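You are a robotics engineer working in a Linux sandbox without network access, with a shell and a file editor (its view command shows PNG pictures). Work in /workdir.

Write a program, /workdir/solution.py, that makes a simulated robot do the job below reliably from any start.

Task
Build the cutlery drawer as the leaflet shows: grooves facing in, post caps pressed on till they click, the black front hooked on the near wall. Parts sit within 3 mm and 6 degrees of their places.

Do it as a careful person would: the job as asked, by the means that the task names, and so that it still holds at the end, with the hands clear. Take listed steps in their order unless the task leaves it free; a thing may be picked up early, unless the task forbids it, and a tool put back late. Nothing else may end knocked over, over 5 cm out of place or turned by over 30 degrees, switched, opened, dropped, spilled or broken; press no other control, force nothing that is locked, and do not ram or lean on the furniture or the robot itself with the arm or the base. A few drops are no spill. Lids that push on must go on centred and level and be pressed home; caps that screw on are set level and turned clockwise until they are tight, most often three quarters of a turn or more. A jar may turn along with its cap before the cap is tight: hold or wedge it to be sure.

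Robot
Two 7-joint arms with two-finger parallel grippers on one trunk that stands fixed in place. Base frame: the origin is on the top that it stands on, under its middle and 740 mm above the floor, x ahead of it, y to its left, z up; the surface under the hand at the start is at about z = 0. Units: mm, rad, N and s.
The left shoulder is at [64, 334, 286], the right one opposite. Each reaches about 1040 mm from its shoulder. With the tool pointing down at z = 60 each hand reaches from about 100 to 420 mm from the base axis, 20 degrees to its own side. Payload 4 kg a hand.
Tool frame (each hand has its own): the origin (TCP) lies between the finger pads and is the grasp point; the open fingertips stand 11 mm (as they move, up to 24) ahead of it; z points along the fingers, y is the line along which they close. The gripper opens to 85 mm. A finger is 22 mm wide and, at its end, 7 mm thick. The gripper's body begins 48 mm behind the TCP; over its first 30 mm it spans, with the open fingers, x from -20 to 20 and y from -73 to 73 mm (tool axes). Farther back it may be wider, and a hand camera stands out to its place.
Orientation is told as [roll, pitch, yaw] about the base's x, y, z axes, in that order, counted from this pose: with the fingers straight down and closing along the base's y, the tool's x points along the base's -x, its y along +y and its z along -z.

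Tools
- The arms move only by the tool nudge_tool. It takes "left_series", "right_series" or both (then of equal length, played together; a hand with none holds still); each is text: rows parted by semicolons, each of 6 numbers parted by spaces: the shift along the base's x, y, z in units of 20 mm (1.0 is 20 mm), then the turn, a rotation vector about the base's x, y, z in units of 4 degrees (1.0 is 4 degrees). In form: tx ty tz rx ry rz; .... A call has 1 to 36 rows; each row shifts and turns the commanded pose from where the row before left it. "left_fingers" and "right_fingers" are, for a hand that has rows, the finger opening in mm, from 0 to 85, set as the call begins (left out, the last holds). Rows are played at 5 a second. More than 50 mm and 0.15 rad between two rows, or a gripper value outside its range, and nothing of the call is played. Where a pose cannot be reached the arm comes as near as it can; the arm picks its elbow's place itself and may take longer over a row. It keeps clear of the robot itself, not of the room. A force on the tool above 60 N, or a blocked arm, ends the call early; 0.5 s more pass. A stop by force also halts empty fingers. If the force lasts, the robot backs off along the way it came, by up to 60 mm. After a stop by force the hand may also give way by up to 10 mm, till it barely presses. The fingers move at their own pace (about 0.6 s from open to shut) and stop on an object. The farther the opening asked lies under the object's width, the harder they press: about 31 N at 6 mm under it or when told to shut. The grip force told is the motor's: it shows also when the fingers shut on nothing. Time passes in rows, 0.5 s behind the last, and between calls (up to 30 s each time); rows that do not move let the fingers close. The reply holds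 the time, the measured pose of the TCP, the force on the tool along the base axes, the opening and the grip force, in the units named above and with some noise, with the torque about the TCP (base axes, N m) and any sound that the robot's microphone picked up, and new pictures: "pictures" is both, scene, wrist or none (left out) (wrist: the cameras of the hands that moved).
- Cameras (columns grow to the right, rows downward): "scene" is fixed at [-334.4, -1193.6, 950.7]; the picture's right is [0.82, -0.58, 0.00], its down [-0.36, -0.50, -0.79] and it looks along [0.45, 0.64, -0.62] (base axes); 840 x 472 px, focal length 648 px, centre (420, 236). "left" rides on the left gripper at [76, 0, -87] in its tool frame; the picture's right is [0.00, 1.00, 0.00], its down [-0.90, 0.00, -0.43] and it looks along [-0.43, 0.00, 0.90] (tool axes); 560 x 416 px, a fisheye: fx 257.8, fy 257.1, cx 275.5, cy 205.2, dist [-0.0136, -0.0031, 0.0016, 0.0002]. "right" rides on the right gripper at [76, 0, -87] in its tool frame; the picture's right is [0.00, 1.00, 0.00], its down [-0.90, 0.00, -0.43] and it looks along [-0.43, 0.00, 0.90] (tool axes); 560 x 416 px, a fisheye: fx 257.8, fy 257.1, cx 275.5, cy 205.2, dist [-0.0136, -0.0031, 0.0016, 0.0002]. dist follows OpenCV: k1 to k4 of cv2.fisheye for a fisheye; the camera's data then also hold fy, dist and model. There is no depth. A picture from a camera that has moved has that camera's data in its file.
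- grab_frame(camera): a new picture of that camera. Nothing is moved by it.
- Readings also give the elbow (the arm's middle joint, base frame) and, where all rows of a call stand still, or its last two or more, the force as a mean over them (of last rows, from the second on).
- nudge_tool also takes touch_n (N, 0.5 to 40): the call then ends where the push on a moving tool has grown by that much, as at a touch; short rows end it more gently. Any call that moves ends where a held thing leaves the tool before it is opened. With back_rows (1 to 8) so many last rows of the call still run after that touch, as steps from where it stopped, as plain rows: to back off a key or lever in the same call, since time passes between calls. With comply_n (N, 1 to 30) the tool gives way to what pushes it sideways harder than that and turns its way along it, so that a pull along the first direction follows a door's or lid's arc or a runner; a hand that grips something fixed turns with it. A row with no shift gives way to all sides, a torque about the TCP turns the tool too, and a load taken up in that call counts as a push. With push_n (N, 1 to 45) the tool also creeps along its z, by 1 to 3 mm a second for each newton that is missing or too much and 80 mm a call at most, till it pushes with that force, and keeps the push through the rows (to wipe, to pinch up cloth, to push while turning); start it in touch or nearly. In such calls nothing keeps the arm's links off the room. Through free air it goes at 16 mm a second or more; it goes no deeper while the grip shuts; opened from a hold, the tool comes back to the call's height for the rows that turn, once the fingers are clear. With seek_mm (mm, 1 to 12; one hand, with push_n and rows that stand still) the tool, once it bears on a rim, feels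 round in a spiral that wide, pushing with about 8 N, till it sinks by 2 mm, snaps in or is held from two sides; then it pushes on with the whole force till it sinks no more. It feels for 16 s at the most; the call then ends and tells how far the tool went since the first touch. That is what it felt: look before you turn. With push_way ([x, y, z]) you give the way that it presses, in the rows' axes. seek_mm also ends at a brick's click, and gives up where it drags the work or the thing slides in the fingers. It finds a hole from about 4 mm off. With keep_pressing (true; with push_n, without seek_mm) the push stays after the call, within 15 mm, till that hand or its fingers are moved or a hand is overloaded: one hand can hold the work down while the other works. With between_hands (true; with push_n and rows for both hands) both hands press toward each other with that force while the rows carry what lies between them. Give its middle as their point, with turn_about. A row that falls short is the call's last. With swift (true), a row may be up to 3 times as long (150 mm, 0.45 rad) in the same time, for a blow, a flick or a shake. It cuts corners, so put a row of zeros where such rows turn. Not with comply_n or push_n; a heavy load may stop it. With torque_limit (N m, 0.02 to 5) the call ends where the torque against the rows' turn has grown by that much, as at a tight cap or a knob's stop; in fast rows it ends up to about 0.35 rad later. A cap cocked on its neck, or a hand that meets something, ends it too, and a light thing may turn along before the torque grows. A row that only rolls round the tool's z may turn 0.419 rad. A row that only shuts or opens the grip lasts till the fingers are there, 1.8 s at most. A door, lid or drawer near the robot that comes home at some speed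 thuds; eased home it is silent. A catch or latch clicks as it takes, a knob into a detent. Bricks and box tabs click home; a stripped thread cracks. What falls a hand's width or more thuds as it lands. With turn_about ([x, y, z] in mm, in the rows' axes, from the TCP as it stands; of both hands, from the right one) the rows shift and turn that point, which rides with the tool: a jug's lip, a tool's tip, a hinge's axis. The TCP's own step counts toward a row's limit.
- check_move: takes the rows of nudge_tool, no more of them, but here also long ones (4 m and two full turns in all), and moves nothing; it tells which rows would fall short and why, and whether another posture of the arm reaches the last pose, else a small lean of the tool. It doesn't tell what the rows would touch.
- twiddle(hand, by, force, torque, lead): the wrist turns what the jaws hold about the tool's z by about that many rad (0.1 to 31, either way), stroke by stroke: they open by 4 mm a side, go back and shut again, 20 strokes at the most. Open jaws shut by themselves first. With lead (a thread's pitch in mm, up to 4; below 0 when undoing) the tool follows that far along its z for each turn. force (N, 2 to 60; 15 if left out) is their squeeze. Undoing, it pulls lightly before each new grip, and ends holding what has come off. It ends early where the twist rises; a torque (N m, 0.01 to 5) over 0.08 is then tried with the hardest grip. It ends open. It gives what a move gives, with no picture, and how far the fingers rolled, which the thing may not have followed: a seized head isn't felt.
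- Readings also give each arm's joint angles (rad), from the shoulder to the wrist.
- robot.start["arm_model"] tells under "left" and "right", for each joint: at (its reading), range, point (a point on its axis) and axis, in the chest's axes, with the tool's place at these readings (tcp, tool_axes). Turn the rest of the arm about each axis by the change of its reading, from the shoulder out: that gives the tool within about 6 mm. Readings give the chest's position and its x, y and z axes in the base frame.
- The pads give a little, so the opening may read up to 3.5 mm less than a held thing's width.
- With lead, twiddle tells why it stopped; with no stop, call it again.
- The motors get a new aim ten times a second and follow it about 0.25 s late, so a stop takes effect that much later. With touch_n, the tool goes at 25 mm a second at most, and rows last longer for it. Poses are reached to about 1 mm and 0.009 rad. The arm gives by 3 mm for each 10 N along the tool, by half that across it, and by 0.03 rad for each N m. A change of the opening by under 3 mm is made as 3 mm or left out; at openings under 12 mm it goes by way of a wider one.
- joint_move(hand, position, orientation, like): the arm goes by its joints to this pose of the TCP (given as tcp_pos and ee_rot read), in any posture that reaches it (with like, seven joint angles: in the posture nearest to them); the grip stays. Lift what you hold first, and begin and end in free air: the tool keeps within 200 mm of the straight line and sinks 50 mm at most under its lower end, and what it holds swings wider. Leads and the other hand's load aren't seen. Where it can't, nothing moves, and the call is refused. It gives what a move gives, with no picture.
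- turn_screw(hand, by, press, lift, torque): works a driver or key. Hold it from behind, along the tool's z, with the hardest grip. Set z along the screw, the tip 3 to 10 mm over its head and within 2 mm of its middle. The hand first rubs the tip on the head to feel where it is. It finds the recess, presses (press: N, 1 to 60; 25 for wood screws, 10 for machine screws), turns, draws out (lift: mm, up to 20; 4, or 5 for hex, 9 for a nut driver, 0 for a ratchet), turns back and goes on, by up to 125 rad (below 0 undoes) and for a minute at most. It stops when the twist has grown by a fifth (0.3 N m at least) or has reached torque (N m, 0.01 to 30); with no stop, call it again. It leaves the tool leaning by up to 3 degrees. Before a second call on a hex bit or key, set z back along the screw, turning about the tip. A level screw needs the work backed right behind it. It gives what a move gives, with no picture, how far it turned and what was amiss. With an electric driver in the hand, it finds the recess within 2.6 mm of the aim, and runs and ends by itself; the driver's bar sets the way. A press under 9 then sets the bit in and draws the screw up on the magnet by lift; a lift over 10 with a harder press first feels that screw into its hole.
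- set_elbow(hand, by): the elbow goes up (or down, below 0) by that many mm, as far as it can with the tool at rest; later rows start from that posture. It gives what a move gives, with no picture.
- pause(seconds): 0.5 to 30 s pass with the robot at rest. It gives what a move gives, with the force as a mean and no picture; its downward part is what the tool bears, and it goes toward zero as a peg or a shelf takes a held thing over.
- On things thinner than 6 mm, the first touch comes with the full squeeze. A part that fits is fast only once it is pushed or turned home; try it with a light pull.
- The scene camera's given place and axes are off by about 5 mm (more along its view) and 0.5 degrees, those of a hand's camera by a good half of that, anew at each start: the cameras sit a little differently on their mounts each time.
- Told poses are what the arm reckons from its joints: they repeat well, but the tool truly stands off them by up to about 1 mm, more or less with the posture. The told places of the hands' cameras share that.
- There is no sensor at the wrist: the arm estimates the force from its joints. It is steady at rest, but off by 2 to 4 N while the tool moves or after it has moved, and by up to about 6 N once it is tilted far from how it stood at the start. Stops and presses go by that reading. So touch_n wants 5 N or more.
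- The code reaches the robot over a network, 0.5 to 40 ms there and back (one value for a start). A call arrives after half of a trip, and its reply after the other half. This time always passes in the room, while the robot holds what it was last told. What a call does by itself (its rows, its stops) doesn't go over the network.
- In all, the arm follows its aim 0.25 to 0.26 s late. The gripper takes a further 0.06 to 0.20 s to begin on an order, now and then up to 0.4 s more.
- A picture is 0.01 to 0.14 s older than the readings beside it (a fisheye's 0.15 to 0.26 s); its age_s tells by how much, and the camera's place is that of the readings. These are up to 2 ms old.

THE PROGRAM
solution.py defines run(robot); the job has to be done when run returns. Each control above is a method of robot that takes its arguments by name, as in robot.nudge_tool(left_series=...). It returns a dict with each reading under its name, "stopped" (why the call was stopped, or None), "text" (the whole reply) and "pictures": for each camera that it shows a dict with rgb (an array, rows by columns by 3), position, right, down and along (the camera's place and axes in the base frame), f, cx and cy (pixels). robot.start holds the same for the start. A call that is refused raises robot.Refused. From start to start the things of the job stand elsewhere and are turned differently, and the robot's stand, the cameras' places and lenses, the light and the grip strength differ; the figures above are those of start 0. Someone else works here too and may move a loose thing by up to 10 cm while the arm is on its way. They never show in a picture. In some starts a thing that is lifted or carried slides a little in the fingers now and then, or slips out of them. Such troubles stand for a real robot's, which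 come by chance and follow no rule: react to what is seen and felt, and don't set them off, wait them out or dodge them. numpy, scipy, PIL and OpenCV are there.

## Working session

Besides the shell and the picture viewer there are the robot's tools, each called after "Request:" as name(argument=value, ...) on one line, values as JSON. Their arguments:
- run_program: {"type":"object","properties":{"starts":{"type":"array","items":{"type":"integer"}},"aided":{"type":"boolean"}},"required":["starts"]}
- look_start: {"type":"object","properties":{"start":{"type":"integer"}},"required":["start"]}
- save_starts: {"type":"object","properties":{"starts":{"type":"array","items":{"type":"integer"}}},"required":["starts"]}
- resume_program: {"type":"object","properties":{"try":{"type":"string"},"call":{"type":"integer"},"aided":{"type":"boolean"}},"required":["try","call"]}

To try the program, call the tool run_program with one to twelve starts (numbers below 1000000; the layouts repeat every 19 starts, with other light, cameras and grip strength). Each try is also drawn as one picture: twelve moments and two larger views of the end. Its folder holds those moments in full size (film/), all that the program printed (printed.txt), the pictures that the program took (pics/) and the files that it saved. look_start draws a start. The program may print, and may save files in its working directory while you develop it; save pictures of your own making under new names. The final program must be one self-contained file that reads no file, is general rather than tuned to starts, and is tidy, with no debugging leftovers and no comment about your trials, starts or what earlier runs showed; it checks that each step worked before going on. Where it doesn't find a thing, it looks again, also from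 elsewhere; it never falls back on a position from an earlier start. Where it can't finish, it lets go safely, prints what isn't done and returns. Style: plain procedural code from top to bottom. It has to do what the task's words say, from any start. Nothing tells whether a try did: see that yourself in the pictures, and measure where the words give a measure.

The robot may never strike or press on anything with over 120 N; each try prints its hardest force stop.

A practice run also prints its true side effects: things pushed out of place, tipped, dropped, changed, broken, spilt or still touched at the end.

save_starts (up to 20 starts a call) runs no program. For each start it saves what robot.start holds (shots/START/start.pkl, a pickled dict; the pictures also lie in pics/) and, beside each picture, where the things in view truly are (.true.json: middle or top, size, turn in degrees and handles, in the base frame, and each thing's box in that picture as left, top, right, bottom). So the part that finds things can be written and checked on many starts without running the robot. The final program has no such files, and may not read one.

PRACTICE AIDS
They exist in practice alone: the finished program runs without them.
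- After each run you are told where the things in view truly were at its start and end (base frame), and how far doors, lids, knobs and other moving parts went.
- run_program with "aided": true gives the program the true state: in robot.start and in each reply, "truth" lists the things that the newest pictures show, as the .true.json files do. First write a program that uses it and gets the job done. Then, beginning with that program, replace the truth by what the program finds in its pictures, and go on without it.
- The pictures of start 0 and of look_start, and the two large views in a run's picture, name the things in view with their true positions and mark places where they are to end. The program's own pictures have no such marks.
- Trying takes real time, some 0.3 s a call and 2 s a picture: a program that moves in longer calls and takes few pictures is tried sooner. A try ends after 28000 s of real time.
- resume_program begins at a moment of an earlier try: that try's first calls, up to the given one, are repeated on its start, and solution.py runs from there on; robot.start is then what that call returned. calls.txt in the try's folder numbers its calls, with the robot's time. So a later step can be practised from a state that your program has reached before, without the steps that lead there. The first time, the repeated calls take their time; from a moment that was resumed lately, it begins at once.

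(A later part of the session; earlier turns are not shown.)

```bash
cd /workdir && wc -l src/*.py dev/*.py && cat src/10_shapes.py src/20_vision.py
```

```text
  205 src/10_shapes.py
  168 src/20_vision.py
  167 src/30_search.py
  248 src/40_arms.py
  521 src/50_steps.py
   57 dev/cal0.py
   79 dev/ds.py
   10 dev/ed.py
   84 dev/ev.py
   65 dev/fake.py
   50 dev/rec.py
   49 dev/vw.py
   22 dev/x1.py
   25 dev/x2.py
   24 dev/x3.py
   37 dev/x4.py
   20 dev/x5.py
   26 dev/x6.py
   69 dev/xlib.py
 1926 total
"""Builds the cutlery drawer in the leaflet's order.

Each part is found with the hand cameras, measured again from close by, gripped,
measured in the fingers, eased into its place and then checked there.
Units are mm, rad and N. Poses are 4 x 4 matrices in the robot's base frame.
"""
import itertools
from contextlib import suppress
from dataclasses import dataclass, replace
from types import SimpleNamespace

import cv2
import numpy as np
from scipy.ndimage import gaussian_filter1d, minimum_filter1d
from scipy.optimize import linear_sum_assignment
from scipy.spatial.transform import Rotation

HANDS = ("left", "right")
DEG = np.pi / 180
cell = SimpleNamespace()  # what is known of the robot and the things, filled in by run()


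class Trouble(Exception):
    """A step did not work out."""


class Lost(Trouble):
    """A part is not where it was thought to be."""


# ---------------------------------------------------------------- poses

def pose(x=0.0, y=0.0, z=0.0, rx=0.0, ry=0.0, rz=0.0):
    """A shift and a rotation vector as a pose."""
    matrix = np.eye(4)
    matrix[:3, :3] = cv2.Rodrigues(np.array([rx, ry, rz], float))[0]
    matrix[:3, 3] = x, y, z
    return matrix


def unpose(matrix):
    return np.r_[matrix[:3, 3], Rotation.from_matrix(matrix[:3, :3]).as_rotvec()]


def between(first, second):
    """The second pose in the axes of the first."""
    return np.linalg.inv(first) @ second


def apply(matrix, points):
    return np.asarray(points, float) @ matrix[:3, :3].T + matrix[:3, 3]


def raised(matrix, by):
    return pose(z=by) @ matrix


def at_height(matrix, z):
    return raised(matrix, z - matrix[2, 3])


def heading(matrix):
    return np.arctan2(matrix[1, 0], matrix[0, 0])


def wrap(angle):
    return (angle + np.pi) % (2 * np.pi) - np.pi


def unit(vectors):
    return vectors / (np.linalg.norm(vectors, axis=-1, keepdims=True) + 1e-12)


DOWN = pose(rx=np.pi)  # fingers down, the camera on the +x side
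HALF_TURN = pose(rz=np.pi)


# ---------------------------------------------------------------- shapes
# A shape is a set of boxes (x0, x1, y0, y1, z0, z1) with points along its edges. A part's
# x runs along it, its grooves or hooks face +y and its origin is the middle of its foot.

@dataclass(eq=False)
class Shape:
    name: str
    colour: str
    size: np.ndarray
    boxes: np.ndarray
    edges: np.ndarray
    bulk: np.ndarray  # its boxes and what else of it a hand has to keep clear of
    cuts: tuple = ()


@dataclass(eq=False)
class Part:
    form: Shape
    at: np.ndarray
    score: float = 0.0


def inside(boxes, points, margin=0.0):
    points = points[:, None]
    return ((points > boxes[:, 0::2] - margin) & (points < boxes[:, 1::2] + margin)).all(2).any(1)


def shape(name, colour, size, boxes, spacing=3.0, extras=()):
    """Each edge point has a tangent and the normals of the two faces that meet there."""
    boxes, axes, rows = np.array(boxes, float), np.eye(3), []
    for box, along in itertools.product(boxes, range(3)):
        a, b = (along + 1) % 3, (along + 2) % 3
        start, end = box[2 * along:2 * along + 2]
        count = max(3, int((end - start) / spacing))
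        for side_a, side_b in itertools.product((0, 1), repeat=2):
            corner = axes[a] * box[2 * a + side_a] + axes[b] * box[2 * b + side_b]
            for t in np.linspace(start, end, count + 2)[1:-1]:
                rows.append([corner + axes[along] * t, axes[along],
                             axes[a] * (2 * side_a - 1), axes[b] * (2 * side_b - 1)])
    rows = np.array(rows)
    point, first, second = rows[:, 0], 0.2 * rows[:, 2], 0.2 * rows[:, 3]
    covered = inside(boxes, point + first - second) | inside(boxes, point - first + second)
    return Shape(name, colour, np.array(size, float), boxes, rows[~covered], np.vstack([boxes, *extras]))


def spans(length, cuts):
    """The stretches of a board that its 7 mm cuts leave."""
    ends = [-length / 2] + [c + side for c in cuts for side in (-3.5, 3.5)] + [length / 2]
    return list(zip(ends[0::2], ends[1::2]))


def wall_shape(name, length, grooves):
    boxes = [(-length / 2, length / 2, -5, 1, 0, 60)]
    boxes += [(a, b, 1, 5, 0, 60) for a, b in spans(length, grooves)]
    wall = shape(name, "pale", (length, 10, 60), boxes)
    wall.cuts = grooves
    return wall


def divider_shape(name, length, notches, whole, notched):
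    boxes = [(-length / 2, length / 2, -3, 3, *whole)]
    boxes += [(a, b, -3, 3, *notched) for a, b in spans(length, notches)]
    return shape(name, "brown", (length, 6, 42), boxes)


def bin_shape():
    boxes = [(-39.5, 39.5, y, y + 3, 0, 56) for y in (-27.5, 24.5)]
    boxes += [(x, x + 3, -24.5, 24.5, 0, 56) for x in (-39.5, 36.5)]
    tub = shape("bin", "teal", (79, 55, 56), boxes + [(-36.5, 36.5, -24.5, 24.5, 0, 2)], 2.0)
    points = tub.edges[:, 0]
    tub.edges = tub.edges[(np.abs(points[:, :2]) < (33, 21)).any(1) & (points[:, 2] > 50)]  # all but its rim is rounded
    return tub


def ring(centre, radius, up):
    """Edge points round the top (up = 1) or the foot (up = -1) of a cylinder."""
    angles = np.linspace(0, 2 * np.pi, int(3.3 * radius), endpoint=False)
    out = np.c_[np.cos(angles), np.sin(angles), 0 * angles]
    return np.array([[centre + radius * o, (-o[1], o[0], 0), o, (0, 0, up)] for o in out])


def cap_shape():
    cap = shape("post cap", "grey", (24, 24, 15), [(-8.4, 8.4, -8.4, 8.4, 0, 15)],
                extras=[(-12, 12, -6, 6, 0, 15), (-6, 6, -12, 12, 0, 15)])
    cap.edges = np.vstack([ring((0, 0, 15), 10.6, 1), ring((0, 0, 0), 11.8, -1)])
    return cap


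def at_corners(boxes):
    """Boxes given about a post, outward, at all four posts."""
    return [(*sorted(x + np.sign(x) * np.array(box[:2])), *sorted(y + np.sign(y) * np.array(box[2:4])), *box[4:])
            for (x, y), box in itertools.product(POSTS, boxes)]


def bottom_shape():
    post = [(-6, 12, -6, 12), (-12, -5.8, -12, -5.8), (5.8, 12, -12, -6), (-12, -6, 5.8, 12)]
    boxes = [(-102, 102, -142, 142, 4, FLOOR)] + at_corners([(*piece, FLOOR, RIM) for piece in post])
    pegs_and_jig = at_corners([(-6, 6, -6, 6, RIM, RIM + 8), (-13, 26, -26, 28, 0, 7)])
    bottom = shape("drawer bottom", "white", (204, 284, FLOOR), boxes, 4.0, pegs_and_jig)
    pegs = [ring((x, y, RIM + 8), 4, 1) for x, y in POSTS]
    bottom.edges = np.vstack([bottom.edges[bottom.edges[:, 0, 2] >= FLOOR], *pegs])
    return bottom


RACK, RAIL, FLOOR, RIM = 4.0, 14.0, 12.0, 72.0  # heights of the racks' slots and rails, the drawer's floor and posts
GROOVES = (-64, 0, 64)
POSTS = [(90, 130), (90, -130), (-90, 130), (-90, -130)]
BOTTOM = bottom_shape()
LONG_WALL = wall_shape("long wall", 245, GROOVES)
SHORT_WALL = wall_shape("short wall", 165, (0,))
LONG_DIVIDER = divider_shape("long divider", 257, GROOVES, (0, 21), (21, 42))
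CROSS_DIVIDER = divider_shape("cross divider", 177, (0,), (21, 42), (0, 21))
BIN = bin_shape()
CAP = cap_shape()
FRONT = shape("front", "black", (284, 16, 80), [
    (-142, 142, -8, 8, 0, 80),
    (-117, -93, 8, 30, 65, 68), (-117, -93, 27, 30, 51, 65),
    (93, 117, 8, 30, 65, 68), (93, 117, 27, 30, 51, 65)], extras=[(-65, 65, -35, -8, 35, 45)])
BOARDS = [LONG_WALL, SHORT_WALL, LONG_DIVIDER, CROSS_DIVIDER]
FORMS = BOARDS + [BIN, CAP, FRONT]
SEATS = {  # the leaflet's steps in order, in the drawer's frame
    LONG_WALL: [pose(90, 0, FLOOR, rz=np.pi / 2), pose(-90, 0, FLOOR, rz=-np.pi / 2)],
    SHORT_WALL: [pose(0, 130, FLOOR, rz=np.pi), pose(0, -130, FLOOR)],
    LONG_DIVIDER: [pose(0, 0, FLOOR, rz=np.pi / 2)],
    CROSS_DIVIDER: [pose(0, y, FLOOR) for y in GROOVES],
    BIN: [pose(-44, 32, FLOOR), pose(44, -32, FLOOR)],
    CAP: [pose(x, y, RIM) for x, y in POSTS],
    FRONT: [pose(-111, 0, 7, rz=-np.pi / 2)]}


# ---------------------------------------------------------------- cameras

def project(view, points):
    """Columns and rows of points in a hand camera's fisheye picture."""
    local = (points - view.camera[:3, 3]) @ view.camera[:3, :3]
    off_axis = np.hypot(local[..., 0], local[..., 1])
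    angle = np.arctan2(off_axis, local[..., 2])
    scale = angle * np.polyval(view.bend, angle ** 2) / np.maximum(off_axis, 1e-9)
    return local[..., :2] * scale[..., None] * view.focal + view.centre


def sample(image, pixels):
    """The picture's values at any array of pixels."""
    flat = pixels.reshape(-1, 2).astype(np.float32)
    padded = np.resize(flat, (len(flat) // 1024 + 1, 1024, 2))
    values = cv2.remap(image, padded, None, cv2.INTER_LINEAR, borderMode=cv2.BORDER_REPLICATE)
    return values.reshape(-1, *image.shape[2:])[:len(flat)].reshape(pixels.shape[:-1] + image.shape[2:])


def finger_lead(width):
    """How far the fingertips stand ahead of the TCP at this opening."""
    return np.sqrt(57.0 ** 2 - (width / 2 - 5) ** 2) - 32.7


def hand_outline(width):
    """Boxes in the tool's frame that hide things from its camera."""
    boxes, lead, half = [(-22, 22, -42, 42, -200, -56)], finger_lead(width), width / 2
    for side in (-1, 1):
        boxes.append((-12.5, 12.5, *sorted(side * (half + np.array([-0.3, 12]))), -30, lead + 2))
        boxes.append((-21, 21, *sorted(side * (half + np.array([-0.6, 14]))), -45, lead - 41))
        boxes.append((-21, 21, *sorted(side * np.array([min(half, 5 + half / 2) - 0.6, half + 14])), -110, -38))
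        boxes.append((-10, 10, *sorted(side * np.array([half + 10, 90])), -110, lead - 47))
    return np.array(boxes, float)


def make_view(hand, picture, tool, width):
    told = np.eye(4)
    told[:3] = np.array([picture[key] for key in ("right", "down", "along", "position")]).T
    rgb = np.asarray(picture["rgb"], np.float32)
    return SimpleNamespace(
        hand=hand, rgb=rgb, maps={}, told=told, camera=told @ cell.mount[hand], tool=tool,
        outline=hand_outline(width), focal=np.array([picture["f"], picture["fy"]]),
        centre=np.array([picture["cx"], picture["cy"]]), bend=np.r_[picture["dist"][::-1], 1.0])


TINTS = {  # warmth, greenness and lightness, as logarithms against the white plate: mean, spread
    "pale": ((0.42, 0.06, 0.0), (0.22, 0.09, 0.35)),
    "brown": ((0.70, -0.045, -0.97), (0.25, 0.10, 0.47)),
    "black": ((-0.06, -0.01, -1.45), (0.26, 0.07, 0.55)),
    "grey": ((-0.04, -0.012, -0.87), (0.14, 0.05, 0.60)),
    "teal": ((-0.59, 0.27, -0.55), (0.27, 0.14, 0.65)),
    "white": ((0.02, 0.01, -0.07), (0.13, 0.05, 0.40))}


def likeness(view, colour):
    """How much each pixel has this colour, 0 to 1."""
    if colour not in view.maps:
        red, green, blue = cv2.split(np.log(cv2.GaussianBlur(view.rgb, (0, 0), 0.7) / cell.white[view.hand] + 0.05))
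        mean, spread = TINTS[colour]
        tints = np.dstack([red - blue, green - (red + blue) / 2, green])
        view.maps[colour] = np.exp(-0.5 * (((tints - mean) / spread) ** 2).sum(2)).astype(np.float32)
    return view.maps[colour]


def crossed(boxes, frame, eye, points):
    """Whether the line from each point to the eye passes through one of the boxes."""
    back = np.linalg.inv(frame)
    start = apply(back, points)[:, None]
    ray = apply(back, eye) - start + 1e-9
    hull = np.c_[boxes[:, 0::2].min(0), boxes[:, 1::2].max(0)].reshape(1, 6)
    hit = np.ones(len(points), bool)
    for group in (hull, boxes):
        first, second = ((group[:, k::2] - start[hit]) / ray[hit] for k in (0, 1))
        enter = np.maximum(np.minimum(first, second).max(2), 0)
        leave = np.minimum(np.maximum(first, second).min(2), 1)
        hit[hit] = (enter < leave).any(1)
    return hit


def visible(view, points, things=()):
    """Whether points are in the picture, hidden neither by the hand nor by things (shape, pose)."""
    pixels = project(view, points)
    size = np.array(view.rgb.shape[1::-1])
    shown = ((pixels > 5) & (pixels < size - 6)).all(1)
    shown &= np.linalg.norm(pixels - size / 2, axis=1) < size[0] / 2 - 12
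    for boxes, frame in [(view.outline, view.tool)] + [(s.boxes, at) for s, at in things]:
        shown[shown] = ~crossed(boxes, frame, view.camera[:3, 3], points[shown])
    return shown


# ---------------------------------------------------------------- fitting a shape's edges

def edges_in_view(view, form, at, others):
    """The edge points that this view should show."""
    edges = form.edges
    eye = apply(np.linalg.inv(at), view.camera[:3, 3])
    facing = np.einsum("nkj,nj->nk", edges[:, 2:], unit(eye - edges[:, 0]))
    edges = edges[(facing.max(1) > 0.15) & ((facing.min(1) < 0) | (form.colour != "teal"))]
    clear = edges[:, 0] + 0.3 * (edges[:, 2] + edges[:, 3])
    return edges[visible(view, apply(at, clear), [(form, at)] + list(others))]


def colour_steps(colours):
    """For rows of colours a quarter pixel apart: the strength of the step at each, plain and against the grain."""
    slope = 4 * np.linalg.norm(gaussian_filter1d(colours, 2.5, axis=1, order=1), axis=2)
    return slope, slope / (3.0 + 0.03 * gaussian_filter1d(colours.mean(2), 8, axis=1))


def edge_profiles(view, form, at, edges, reach):
    """The steps across each edge point, from the inside out. A bin stands out by its lack of red."""
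    pixels = project(view, apply(at, edges[:, 0]))
    along = unit(project(view, apply(at, edges[:, 0] + edges[:, 1])) - pixels)
    outward = project(view, apply(at, edges[:, 0] + (edges[:, 2] + edges[:, 3]) * (1, 1, 0))) - pixels
    across = along @ np.array([[0, 1], [-1, 0]])
    across *= np.where((across * outward).sum(1) < 0, -1, 1)[:, None]
    steps = np.arange(-4 * reach - 8, 4 * reach + 9) / 4
    grid = pixels[:, None] + steps[:, None] * across[:, None]
    colours = np.mean([sample(view.rgb, grid + k * along[:, None]) for k in (-1.5, -0.5, 0.5, 1.5)], 0)
    if form.colour == "teal":
        slope = contrast = np.maximum(gaussian_filter1d(colours / cell.white[view.hand] @ (200, 0, -200), 3, order=1), 0)
    else:
        slope, contrast = colour_steps(colours)
    return pixels, across, slope[:, 8:-8], contrast[:, 8:-8]


def find_edges(view, form, at, edges, reach):
    """Where the picture has a step near each edge point, its direction and how sure that is."""
    pixels, across, slope, contrast = edge_profiles(view, form, at, edges, reach)
    steps = np.linspace(-reach, reach, slope.shape[1])
    peaks = (slope[:, 1:-1] >= slope[:, :-2]) & (slope[:, 1:-1] > slope[:, 2:])
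    merit = peaks * (np.sqrt(contrast) * np.exp(-0.5 * (steps / reach) ** 2))[:, 1:-1]
    rows, best = np.arange(len(edges)), merit.argmax(1) + 1
    before, peak, after = (slope[rows, best + k] for k in (-1, 0, 1))
    nudge = np.clip((before - after) / (2 * (before - 2 * peak + after) - 1e-9), -1, 1) / 4
    sure = np.clip(contrast[rows, best] - 0.6, 0, 1) * peaks.any(1)
    return pixels + across * (steps[best] + nudge)[:, None], across, sure


def settle(arrange, guess, spread, reaches):
    """Moves the unknowns till the edges of the (view, shape, pose, others) that arrange gives
    for them lie on the pictures' edges. Spread says how far each may be from its guess.
    Returns them, and each edge point with whether it was found."""
    guess, spread = np.array(guess, float), np.array(spread, float)
    values, free = guess.copy(), np.flatnonzero(spread)
    for reach in reaches:
        marks = []
        for view, form, at, others in arrange(values):
            edges = edges_in_view(view, form, at, others)
            marks.append((edges, *find_edges(view, form, at, edges, reach)))
        sure = np.concatenate([mark[3] for mark in marks])

        def misses(trial):
            return np.concatenate([((project(view, apply(at, edges[:, 0])) - found) * across).sum(1)
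                                   for (view, _, at, _), (edges, found, across, _) in zip(arrange(trial), marks)])

        miss = misses(values)
        slopes = np.array([(misses(values + 0.01 * spread * np.eye(len(values))[k]) - miss) / 0.01 for k in free]).T
        step = np.zeros(len(free))
        for scale in np.geomspace(reach, reach / 5, 8):
            weight = 2 * sure / (1 + ((miss + slopes @ step) / scale) ** 2) ** 2
            weighted = slopes.T * weight
            step = -np.linalg.solve(weighted @ slopes + np.eye(len(free)),
                                    weighted @ miss + (values - guess)[free] / spread[free])
        values[free] += step * spread[free]
    found = (np.abs(misses(values)) < reach / 1.5) & (sure > 0.2)
    return values, np.concatenate([mark[0] for mark in marks]), found
```

```bash
cd /workdir && cat src/30_search.py src/40_arms.py
```

```text
# ---------------------------------------------------------------- finding things in pictures

def level_grid(origin, counts, step):
    """Points on the level plane around the origin; rows run along its x."""
    x, y = np.meshgrid(*[(np.arange(n) - (n - 1) / 2) * step for n in counts], indexing="ij")
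    return apply(origin, np.stack([x, y, 0 * x], -1))


def spot_drawer(view):
    """The score and pose of the best white plate of the drawer's size with darker bench all round."""
    white = view.rgb.min(2) / np.percentile(view.rgb.min(2), 97)
    best = (-1.0, None)
    for yaw in np.arange(-42, 43, 3) * DEG:
        points = level_grid(pose(*view.tool[:2, 3], FLOOR, rz=yaw), (150, 220), 4.0)
        shown = visible(view, points.reshape(-1, 3)).reshape(150, 220)
        plan = np.where(shown, np.minimum(sample(white, project(view, points)), 0.8), 0.4)
        sides = [np.roll(strip, side * (half - 1), axis) - np.roll(strip, side * (half + 2), axis)
                 for axis, half, strip in ((0, 25, cv2.blur(plan, (51, 3))), (1, 35, cv2.blur(plan, (3, 31))))
                 for side in (-1, 1)]
        score = np.min(sides, 0) + np.mean(sides, 0)
        peak = np.unravel_index(score.argmax(), score.shape)
        if score[peak] > best[0]:
            best = score[peak], pose(*points[peak][:2], rz=yaw)
    return best


def plan_of(colour, views, points):
    """How much the points have this colour, judged most by the views from straight above."""
    total, weights = 0.4e-6, 1e-6  # what no view shows stays undecided
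    for view in views:
        ray = view.camera[:3, 3] - points
        distance = np.linalg.norm(ray, axis=-1)
        weight = (ray[..., 2] / distance) ** 4 * (200 / distance) ** 2
        weight[weight < 0.004] = 0
        weight[weight > 0] *= visible(view, points[weight > 0])
        total, weights = total + weight * sample(likeness(view, colour), project(view, points)), weights + weight
    return (total / weights).astype(np.float32)


def top_pattern(form, yaw, step):
    """Weights that sum a plan over the form's top face, less its border and what is beyond a board's ends."""
    length, width = form.size[:2] / 2
    count = int((length + 26) / step) * 2 + 1
    x, y, _ = np.abs(level_grid(pose(rz=-yaw), (count, count), step)).transpose(2, 0, 1)
    outside = np.hypot(x, y) - length if form is CAP else np.maximum(x - length, y - width)
    if form is BIN:
        outside = np.abs(outside + 1.5) - 1.5
    areas = [(1, np.clip(0.5 - outside / step, 0, 1)), (-1, (outside > 2) & (outside < 7))]
    if length > 5 * width:
        areas.append((-0.8, (np.abs(x - length - 14) < 10) & (y < width)))
    return sum(weight * area / area.sum() for weight, area in areas)


def spot(form, views, origin, extent, step=2.0):
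    """What looks like the form in an area around the origin, each with its score."""
    points = level_grid(at_height(origin, form.size[2] + 2), [int(e / step) for e in extent], step)
    plan = plan_of(form.colour, views, points)
    yaws = [0.0] if form is CAP else np.linspace(0, np.pi, 2 * int(form.size[0] / 4), endpoint=False)
    best, best_yaw = np.full(plan.shape, -1.0), np.zeros(plan.shape)
    for yaw in yaws:
        score = cv2.filter2D(plan, -1, top_pattern(form, yaw, step), borderType=cv2.BORDER_CONSTANT)
        best_yaw[score > best] = yaw
        best = np.maximum(best, score)
    peaks = (best >= cv2.dilate(best, np.ones((9, 9)))) & (best > 0.22)
    return [Part(form, pose(*point[:2], 2, rz=heading(origin) + yaw), score)
            for score, point, yaw in zip(best[peaks], points[peaks], best_yaw[peaks])]


def leaflet_edge(views):
    """For places along the drawer's y, how far behind its middle the white of the leaflets begins."""
    points = level_grid(at_height(cell.drawer @ pose(165), 0), (20, 330), 4.0)
    white = cv2.blur(plan_of("white", views, points), (9, 1)) > 0.35
    first = np.where(white.any(0), white.argmax(0), len(white))
    return apply(np.linalg.inv(cell.drawer), points[0])[:, 1], minimum_filter1d(125 + 4 * first, 41)


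def assembly(drawer):
    """The bottom and all that is built on it, as shapes and poses."""
    return [(BOTTOM, drawer)] + [(form, drawer @ local) for form, local in cell.built]


def scenery(but=None):
    return assembly(cell.drawer) + [(part.form, part.at) for part in cell.loose if part is not but]


def overlaps(part, form, at):
    """Whether the part, seen from above, covers some of another thing."""
    length, width = part.form.size[:2] / 2
    points = apply(between(at, part.at), box_points([(-length, length, -width, width, 0, 0)], 4))
    return (np.abs(points[:, :2]) < form.size[:2] / 2 - 3 * (form is CAP)).all(1).any()


def free_seats(form):
    taken = [seat[:3, 3] for other, seat in cell.built if other is form]
    return [seat for seat in SEATS[form] if not any(np.allclose(seat[:3, 3], place) for place in taken)]


def in_stock(form):
    return [part for part in cell.loose if part.form is form]


def take_stock(views, origin, extent):
    """Adds the likeliest loose parts in an area to the stock, as many of each form as are missing."""
    wanted = [form for form in FORMS for _ in free_seats(form)[len(in_stock(form)):]]
    finds = [part for form in FORMS if form in wanted for part in spot(form, views, origin, extent)]
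    for part in sorted(finds, key=lambda part: -part.score):
        taken = [(BOTTOM, cell.drawer)] + [(other.form, other.at) for other in cell.loose]
        if part.form in wanted and not any(overlaps(part, *other) for other in taken):
            wanted.remove(part.form)
            cell.loose.append(part)
            measure(part, sorted(views, key=lambda view: np.linalg.norm(view.camera[:3, 3] - part.at[:3, 3]))[:2])


def outline_found(form, edges, found):
    """How well the outline of the form's top was found, 0 to 1."""
    top = edges[:, 0, 2] > form.size[2] - 0.1
    ends = top & (np.abs(edges[:, 0, 0]) > form.size[0] / 2 - 0.6)
    shares = [found[part].sum() / (part.sum() + 1) for part in (top, top if form is CAP else ends)]
    return np.sqrt(shares[0] * shares[1])


def faces_right(form, at, views):
    """Whether a wall's dark grooves or the front's grey hooks show on its +y side rather than on the other."""
    marks = [(x + dx, 3.2, 60) for x in form.cuts for dx in (-1.5, 0, 1.5)]
    if form is FRONT:
        marks = box_points([(x - 7, x + 7, 15, 25, 68, 68) for x in (-105, 105)], 4)
    evidence = 0.0
    for view in views:
        points = np.array([apply(at, marks), apply(at @ HALF_TURN, marks)])
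        shown = visible(view, points[0]) & visible(view, points[1])
        image = likeness(view, "grey") if form is FRONT else -np.log(view.rgb[..., 1] + 5)
        this, other = sample(image, project(view, points))
        evidence += ((this - other) * shown).mean()
    return evidence > 0


def measure(part, views):
    """Fits a standing part to the views and finds which way it faces. Returns how well it fits."""
    form, others, fits = part.form, scenery(part), []
    sided = form is FRONT or bool(form.cuts)
    for turn in (0, np.pi) if sided else (0,):
        start = at_height(part.at, 0 if form in (BIN, CAP) else RACK) @ pose(rz=turn)
        values, edges, found = settle(
            lambda v: [(view, form, start @ pose(*v[:3], rz=v[3]), others) for view in views],
            np.zeros(4), (5, 5, 0.2, 0 if form is CAP else 0.06), (8, 5, 3, 3) if form is BIN else (8, 5, 3, 2, 2))
        at, quality = start @ pose(*values[:3], rz=values[3]), outline_found(form, edges, found)
        fits.append(((sided and faces_right(form, at, views)) + quality + found.sum() / (len(found) + 1), quality, at))
    _, quality, part.at = max(fits, key=lambda fit: fit[0])
    return quality


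def find_near(part, view):
    """Finds a part again in a close view. Returns whether it is there."""
    others = [(other.form, other.at) for other in cell.loose if other is not part] + [(BOTTOM, cell.drawer)]
    finds = [find for find in spot(part.form, [view], part.at, part.form.size[:2] + 200)
             if not any(overlaps(find, *other) for other in others)]
    before = part.at
    for find in sorted(finds, key=lambda find: np.linalg.norm(find.at[:2, 3] - before[:2, 3]) / 300 - find.score)[:3]:
        part.at = find.at
        quality = measure(part, [view])
        trace("near", find.score, quality)
        if quality > 0.5:
            return True
    part.at = before
    return False


# ---------------------------------------------------------------- what the arms can reach

UPPER_ARM, FOREARM, WRIST = 421.0, 314.0, 309.0
CAMERA = np.array([76.0, 0.0, -87.0])  # in the tool's frame
HIGH = 330.0  # a height of the TCP that clears all that stands on the bench


def posture(hand, tool):
    """Elbow, wrist, the wrist's bend and the last joint's angle, with the elbow up."""
    shoulder, along = cell.shoulder[hand], tool[:3, 2]
    wrist = tool[:3, 3] - WRIST * along
    span = np.linalg.norm(wrist - shoulder)
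    out = (wrist - shoulder) / span
    cosine = np.clip((UPPER_ARM ** 2 + span ** 2 - FOREARM ** 2) / (2 * UPPER_ARM * span), -1, 1)
    elbow = shoulder + UPPER_ARM * (out * cosine + unit((0, 0, 1) - out * out[2]) * np.sqrt(1 - cosine ** 2))
    forearm = unit(wrist - elbow) @ tool[:3, :3]
    return elbow, wrist, np.arccos(forearm[2]), np.arctan2(forearm[1], forearm[0])


def box_points(boxes, spacing):
    grids = [np.meshgrid(*[np.linspace(box[k], box[k + 1], int((box[k + 1] - box[k]) / spacing) + 2)
                           for k in (0, 2, 4)]) for box in boxes]
    return np.concatenate([np.stack(grid, -1).reshape(-1, 3) for grid in grids])


def hand_points(width):
    """Points of the fingers and their links, in slices, and of the gripper, its camera and the wrist."""
    lead, half, elbows = finger_lead(width), width / 2, 62 + width / 10
    slices = [(11, half + 7, lead), (11, half + 8, lead - 12), (12, half + 11, lead - 24), (14, half + 15, lead - 36),
              (20, half + 33, lead - 46), (20, elbows, -58 - width / 3), (20, elbows, -95)]
    finger = np.unique(box_points([(-x, x, half, y, z, z) for x, y, z in slices], 8), axis=0)
    body = box_points([(-20, 20, -25, 25, -60, -48), (-36, 36, -36, 36, -300, -70), (55, 98, -22, 22, -125, -76),
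                       (40, 82, -45, 45, -200, -155)], 24)
    return np.concatenate([finger, finger * (1, -1, 1), body])


def strain(hand, tool, points):
    """0 for an easy pose, more towards the arm's limits, and infinite where the arm cannot
    take it or would bring the points (in the tool's frame) near the robot or the leaflets."""
    elbow, wrist, bend, twist = posture(hand, tool)
    span = np.linalg.norm(wrist - cell.shoulder[hand])
    if not (252 < span < 727 and 0.25 < bend < 1.9):
        return np.inf
    points = apply(tool, points)
    from_mast = np.linalg.norm(np.linspace(elbow, wrist, 6)[:, :2], axis=1).min()
    for other, shoulder in cell.shoulder.items():
        room = np.where(points[:, 2] < 120, 54, 66 if other == hand else 80)
        if (np.linalg.norm(points[:, :2] - shoulder[:2], axis=1) < room).any():
            return np.inf
    if (np.linalg.norm(points[:, :2], axis=1) < 55).any() or from_mast < 100:
        return np.inf  # the mast between the arms
    if cell.drawer is not None:
        local = apply(np.linalg.inv(cell.drawer), points)
        room = np.interp(local[:, 1], *cell.leaflets) + np.minimum(0.45 * local[:, 2], 60)
        if ((local[:, 2] < 285) & (local[:, 0] > room)).any():
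            return np.inf  # the leaflets that stand behind the drawer
    return np.maximum([(285 - span) / 30, (span - 600) / 100, (abs(twist) - 2.3) * 3, (160 - from_mast) / 25], 0).sum()


def easy(hand, tool, points):
    """The strain of a pose to stop at: the last joint must be off its stop there."""
    return strain(hand, tool, points) if abs(posture(hand, tool)[3]) < 2.8 else np.inf


def yaw_and_lean(tool):
    """Splits the tool's orientation into a turn about the vertical and a lean from it."""
    x, y, z, w = Rotation.from_matrix(tool[:3, :3] @ DOWN[:3, :3]).as_quat()
    yaw = 2 * np.arctan2(z, w)
    return yaw, unpose(pose(rz=-yaw) @ tool @ DOWN)[3:]


def leg(start, end, turns):
    """Poses on the straight way to the end, one for each row, with so many extra full turns."""
    (yaw, lean), (end_yaw, end_lean) = yaw_and_lean(start), yaw_and_lean(end)
    turn = wrap(end_yaw - yaw) + 2 * np.pi * turns
    shift = end[:3, 3] - start[:3, 3]
    rows = int(max(np.linalg.norm(shift) / 42, np.hypot(turn, np.linalg.norm(end_lean - lean)) / 0.13)) + 1
    return [pose(*(start[:3, 3] + t * shift), rz=yaw + t * turn) @ pose(0, 0, 0, *(lean + t * (end_lean - lean))) @ DOWN
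            for t in np.arange(1, rows + 1) / rows]


def route(hand, stops, points):
    """A way through the stops that keeps clear and keeps the last joint in range, or None."""
    way = [cell.aim[hand]]
    joint = cell.reading[hand + "_joint angles"][6] * cell.twist_sign[hand]
    for stop in stops:
        if stop is not stops[-1] and min(np.abs(stop - other).max() for other in (way[-1], stops[-1])) < 1e-6:
            continue
        for turns in (0, 1, -1):
            poses = leg(way[-1], stop, turns)
            twists = np.unwrap([posture(hand, p)[3] for p in [way[-1]] + poses])
            twists += 2 * np.pi * np.round((joint - twists[0]) / (2 * np.pi))
            if np.abs(twists[1:]).max() < max(2.95, abs(twists[0]) + 0.02):
                break
        else:
            return None
        if not all(np.isfinite(strain(hand, p, points)) for p in poses[:-1]):
            return None
        way, joint = way + poses, twists[-1]
    return way[1:]


# ---------------------------------------------------------------- moving

def measured(hand):
    tool = pose(*cell.reading[hand + "_tcp_pos"])
    tool[:3, :3] = Rotation.from_euler("xyz", cell.reading[hand + "_ee_rot"]).as_matrix() @ np.diag([-1, 1, -1])
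    return tool


def opening(hand):
    return cell.reading[hand + "_width"]


def force(hand):
    return np.array(cell.reading[hand + "_ft_force"])


def command(control, **arguments):
    """Calls one of the robot's controls and notes its readings."""
    try:
        reply = getattr(cell.robot, control)(**arguments)
    except cell.robot.Refused as refusal:
        raise Trouble("a move was refused (%s)" % refusal) from None
    cell.reading.update({key: value for key, value in reply.items() if key != "pictures"})
    return reply


def play(hand, poses, fingers=None, **options):
    """Moves the hand's aim through the poses. Returns why it was stopped, or None."""
    if fingers is not None:
        options[hand + "_fingers"] = float(fingers)
    poses = steps(cell.aim[hand], poses[0], 48) + list(poses[1:])
    for first in range(0, len(poses), 36):
        way = [cell.aim[hand]] + poses[first:first + 36]
        rows = [np.r_[(b[:3, 3] - a[:3, 3]) / 20, unpose(b @ np.linalg.inv(a))[3:] / (4 * DEG)]
                for a, b in zip(way, way[1:])]
        options[hand + "_series"] = "; ".join(" ".join("%.5f" % value for value in row) for row in rows)
        stopped = command("nudge_tool", **options)["stopped"]
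        cell.aim[hand] = way[-1]
        if stopped:
            cell.aim[hand] = measured(hand)
            return stopped
    return None


def anchor(hand):
    """In free air: brings the reckoned aim to within the arm's smallest step of where the hand is."""
    tool, limit = measured(hand), np.repeat([0.35, 0.003], 3)
    cell.aim[hand] = tool @ pose(*np.clip(unpose(between(tool, cell.aim[hand])), -limit, limit))


def steps(start, end, length):
    """Poses on a short straight way, so many mm apart."""
    change = unpose(between(start, end))
    count = int(max(np.linalg.norm(change[:3]) / length, np.linalg.norm(change[3:]) / 0.14)) + 1
    return [start @ pose(*(change * k / count)) for k in range(1, count + 1)]


def glide(hand, tool, length=25.0, fingers=None, **options):
    return play(hand, steps(cell.aim[hand], tool, length), fingers, **options)


def park_pose(hand):
    side = np.sign(cell.shoulder[hand][1])
    return pose(*(cell.shoulder[hand][:2] + (180, 270 * side)), HIGH, rz=side) @ DOWN


def detours(hand, tool, points):
    """Stops on the way to a pose: up, across and down; first straight and low, then round and high."""
    here, base = cell.aim[hand], cell.shoulder[hand][:2]
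    level = 108 - min(apply(p, points)[:, 2].min() - p[2, 3] for p in (here, tool))
    outward = unit((here[:2, 3] + tool[:2, 3]) / 2 - base)
    hubs = [] if cell.drawer is None else [cell.drawer[:2, 3]]
    for height in (level, level + 70, max(HIGH, level + 205)):
        start, end = (at_height(p, max(p[2, 3], height)) for p in (here, tool))
        for hub in [None] + hubs + [base + 330 * outward, base + 480 * outward]:
            yield [start] + ([] if hub is None else [pose(*(hub - p[:2, 3])) @ p for p in (start, end)]) + [end, tool]
    chance = np.random.default_rng(0)
    for _ in range(300):
        start, end = (at_height(p, max(p[2, 3], level)) for p in (here, tool))
        hubs = [pose(*(p[:2, 3] + chance.normal(0, 130, 2)), level + chance.uniform(0, 220),
                     rz=heading(p) + chance.normal(0, 0.8)) @ DOWN for p in (here, tool)]
        if all(np.isfinite(strain(hand, hub, points)) for hub in hubs):
            yield [start] + hubs + [end, tool]


def raise_elbow(hand):
    """Brings the elbow back up where it has sunk to one side."""
    sunk = posture(hand, measured(hand))[0] - cell.reading[hand + "_elbow"]
    if np.linalg.norm(sunk) > 60 and sunk[2] > 8:
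        trace("elbow", np.round(sunk))
        with suppress(Trouble):
            command("set_elbow", hand=hand, by=300)
        anchor(hand)


def travel(hand, tool, load=None, fingers=None):
    """Takes the hand, with the points of its load, through free air to a pose."""
    other = HANDS[hand == "left"]
    if not cell.parked[other]:
        cell.parked[hand] = True
        park(other)
    points = hand_points(opening(hand) if fingers is None else max(opening(hand), fingers))[::3]
    if load is not None:
        points = np.concatenate([points, load])
    way = next(filter(None, (route(hand, stops, points) for stops in detours(hand, tool, points))), None)
    if way is None:
        raise Trouble("the %s hand finds no clear way" % hand)
    cell.parked[hand] = False
    for stretch in np.array_split(way, len(way) // 11 + 1):
        raise_elbow(hand)
        stopped = play(hand, stretch, fingers)
        miss = unpose(between(stretch[-1], measured(hand)))
        if stopped:
            break
    anchor(hand)
    if stopped or np.linalg.norm(miss[:3]) > 5 or np.linalg.norm(miss[3:]) > 0.04:
        raise Trouble("the %s hand did not get there (%s)" % (hand, stopped or "it fell short"))


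def park(hand):
    travel(hand, park_pose(hand))
    cell.parked[hand] = True


def look(hand):
    """A picture from the hand's camera, with the hand at rest."""
    reply = command("nudge_tool", **{hand + "_series": "0 0 0 0 0 0"}, pictures="wrist")
    return make_view(hand, reply["pictures"][hand], measured(hand), opening(hand))


def wake(robot):
    """Takes in the robot's state and lifts both hands clear."""
    model = robot.start["arm_model"]
    cell.robot, cell.reading, cell.drawer, cell.leaflets = robot, dict(robot.start), None, ([0], [125])
    cell.built, cell.loose, cell.shunned, cell.white, cell.load = [], [], [], {}, None
    chest = np.array(robot.start["chest position"])
    cell.shoulder = {h: chest + (*model[h]["point"][0][:2], model[h]["point"][1][2]) for h in HANDS}
    cell.twist_sign = {h: -np.sign(np.dot(model[h]["axis"][6], model[h]["tool_axes"][2])) for h in HANDS}
    cell.mount = {h: np.eye(4) for h in HANDS}
    cell.drawer_for = {}  # the drawer's pose as each arm reckons it
    cell.aim = {h: measured(h) for h in HANDS}
    cell.parked = {h: True for h in HANDS}
    for hand in HANDS:
        glide(hand, at_height(cell.aim[hand], max(HIGH, cell.aim[hand][2, 3])))
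```

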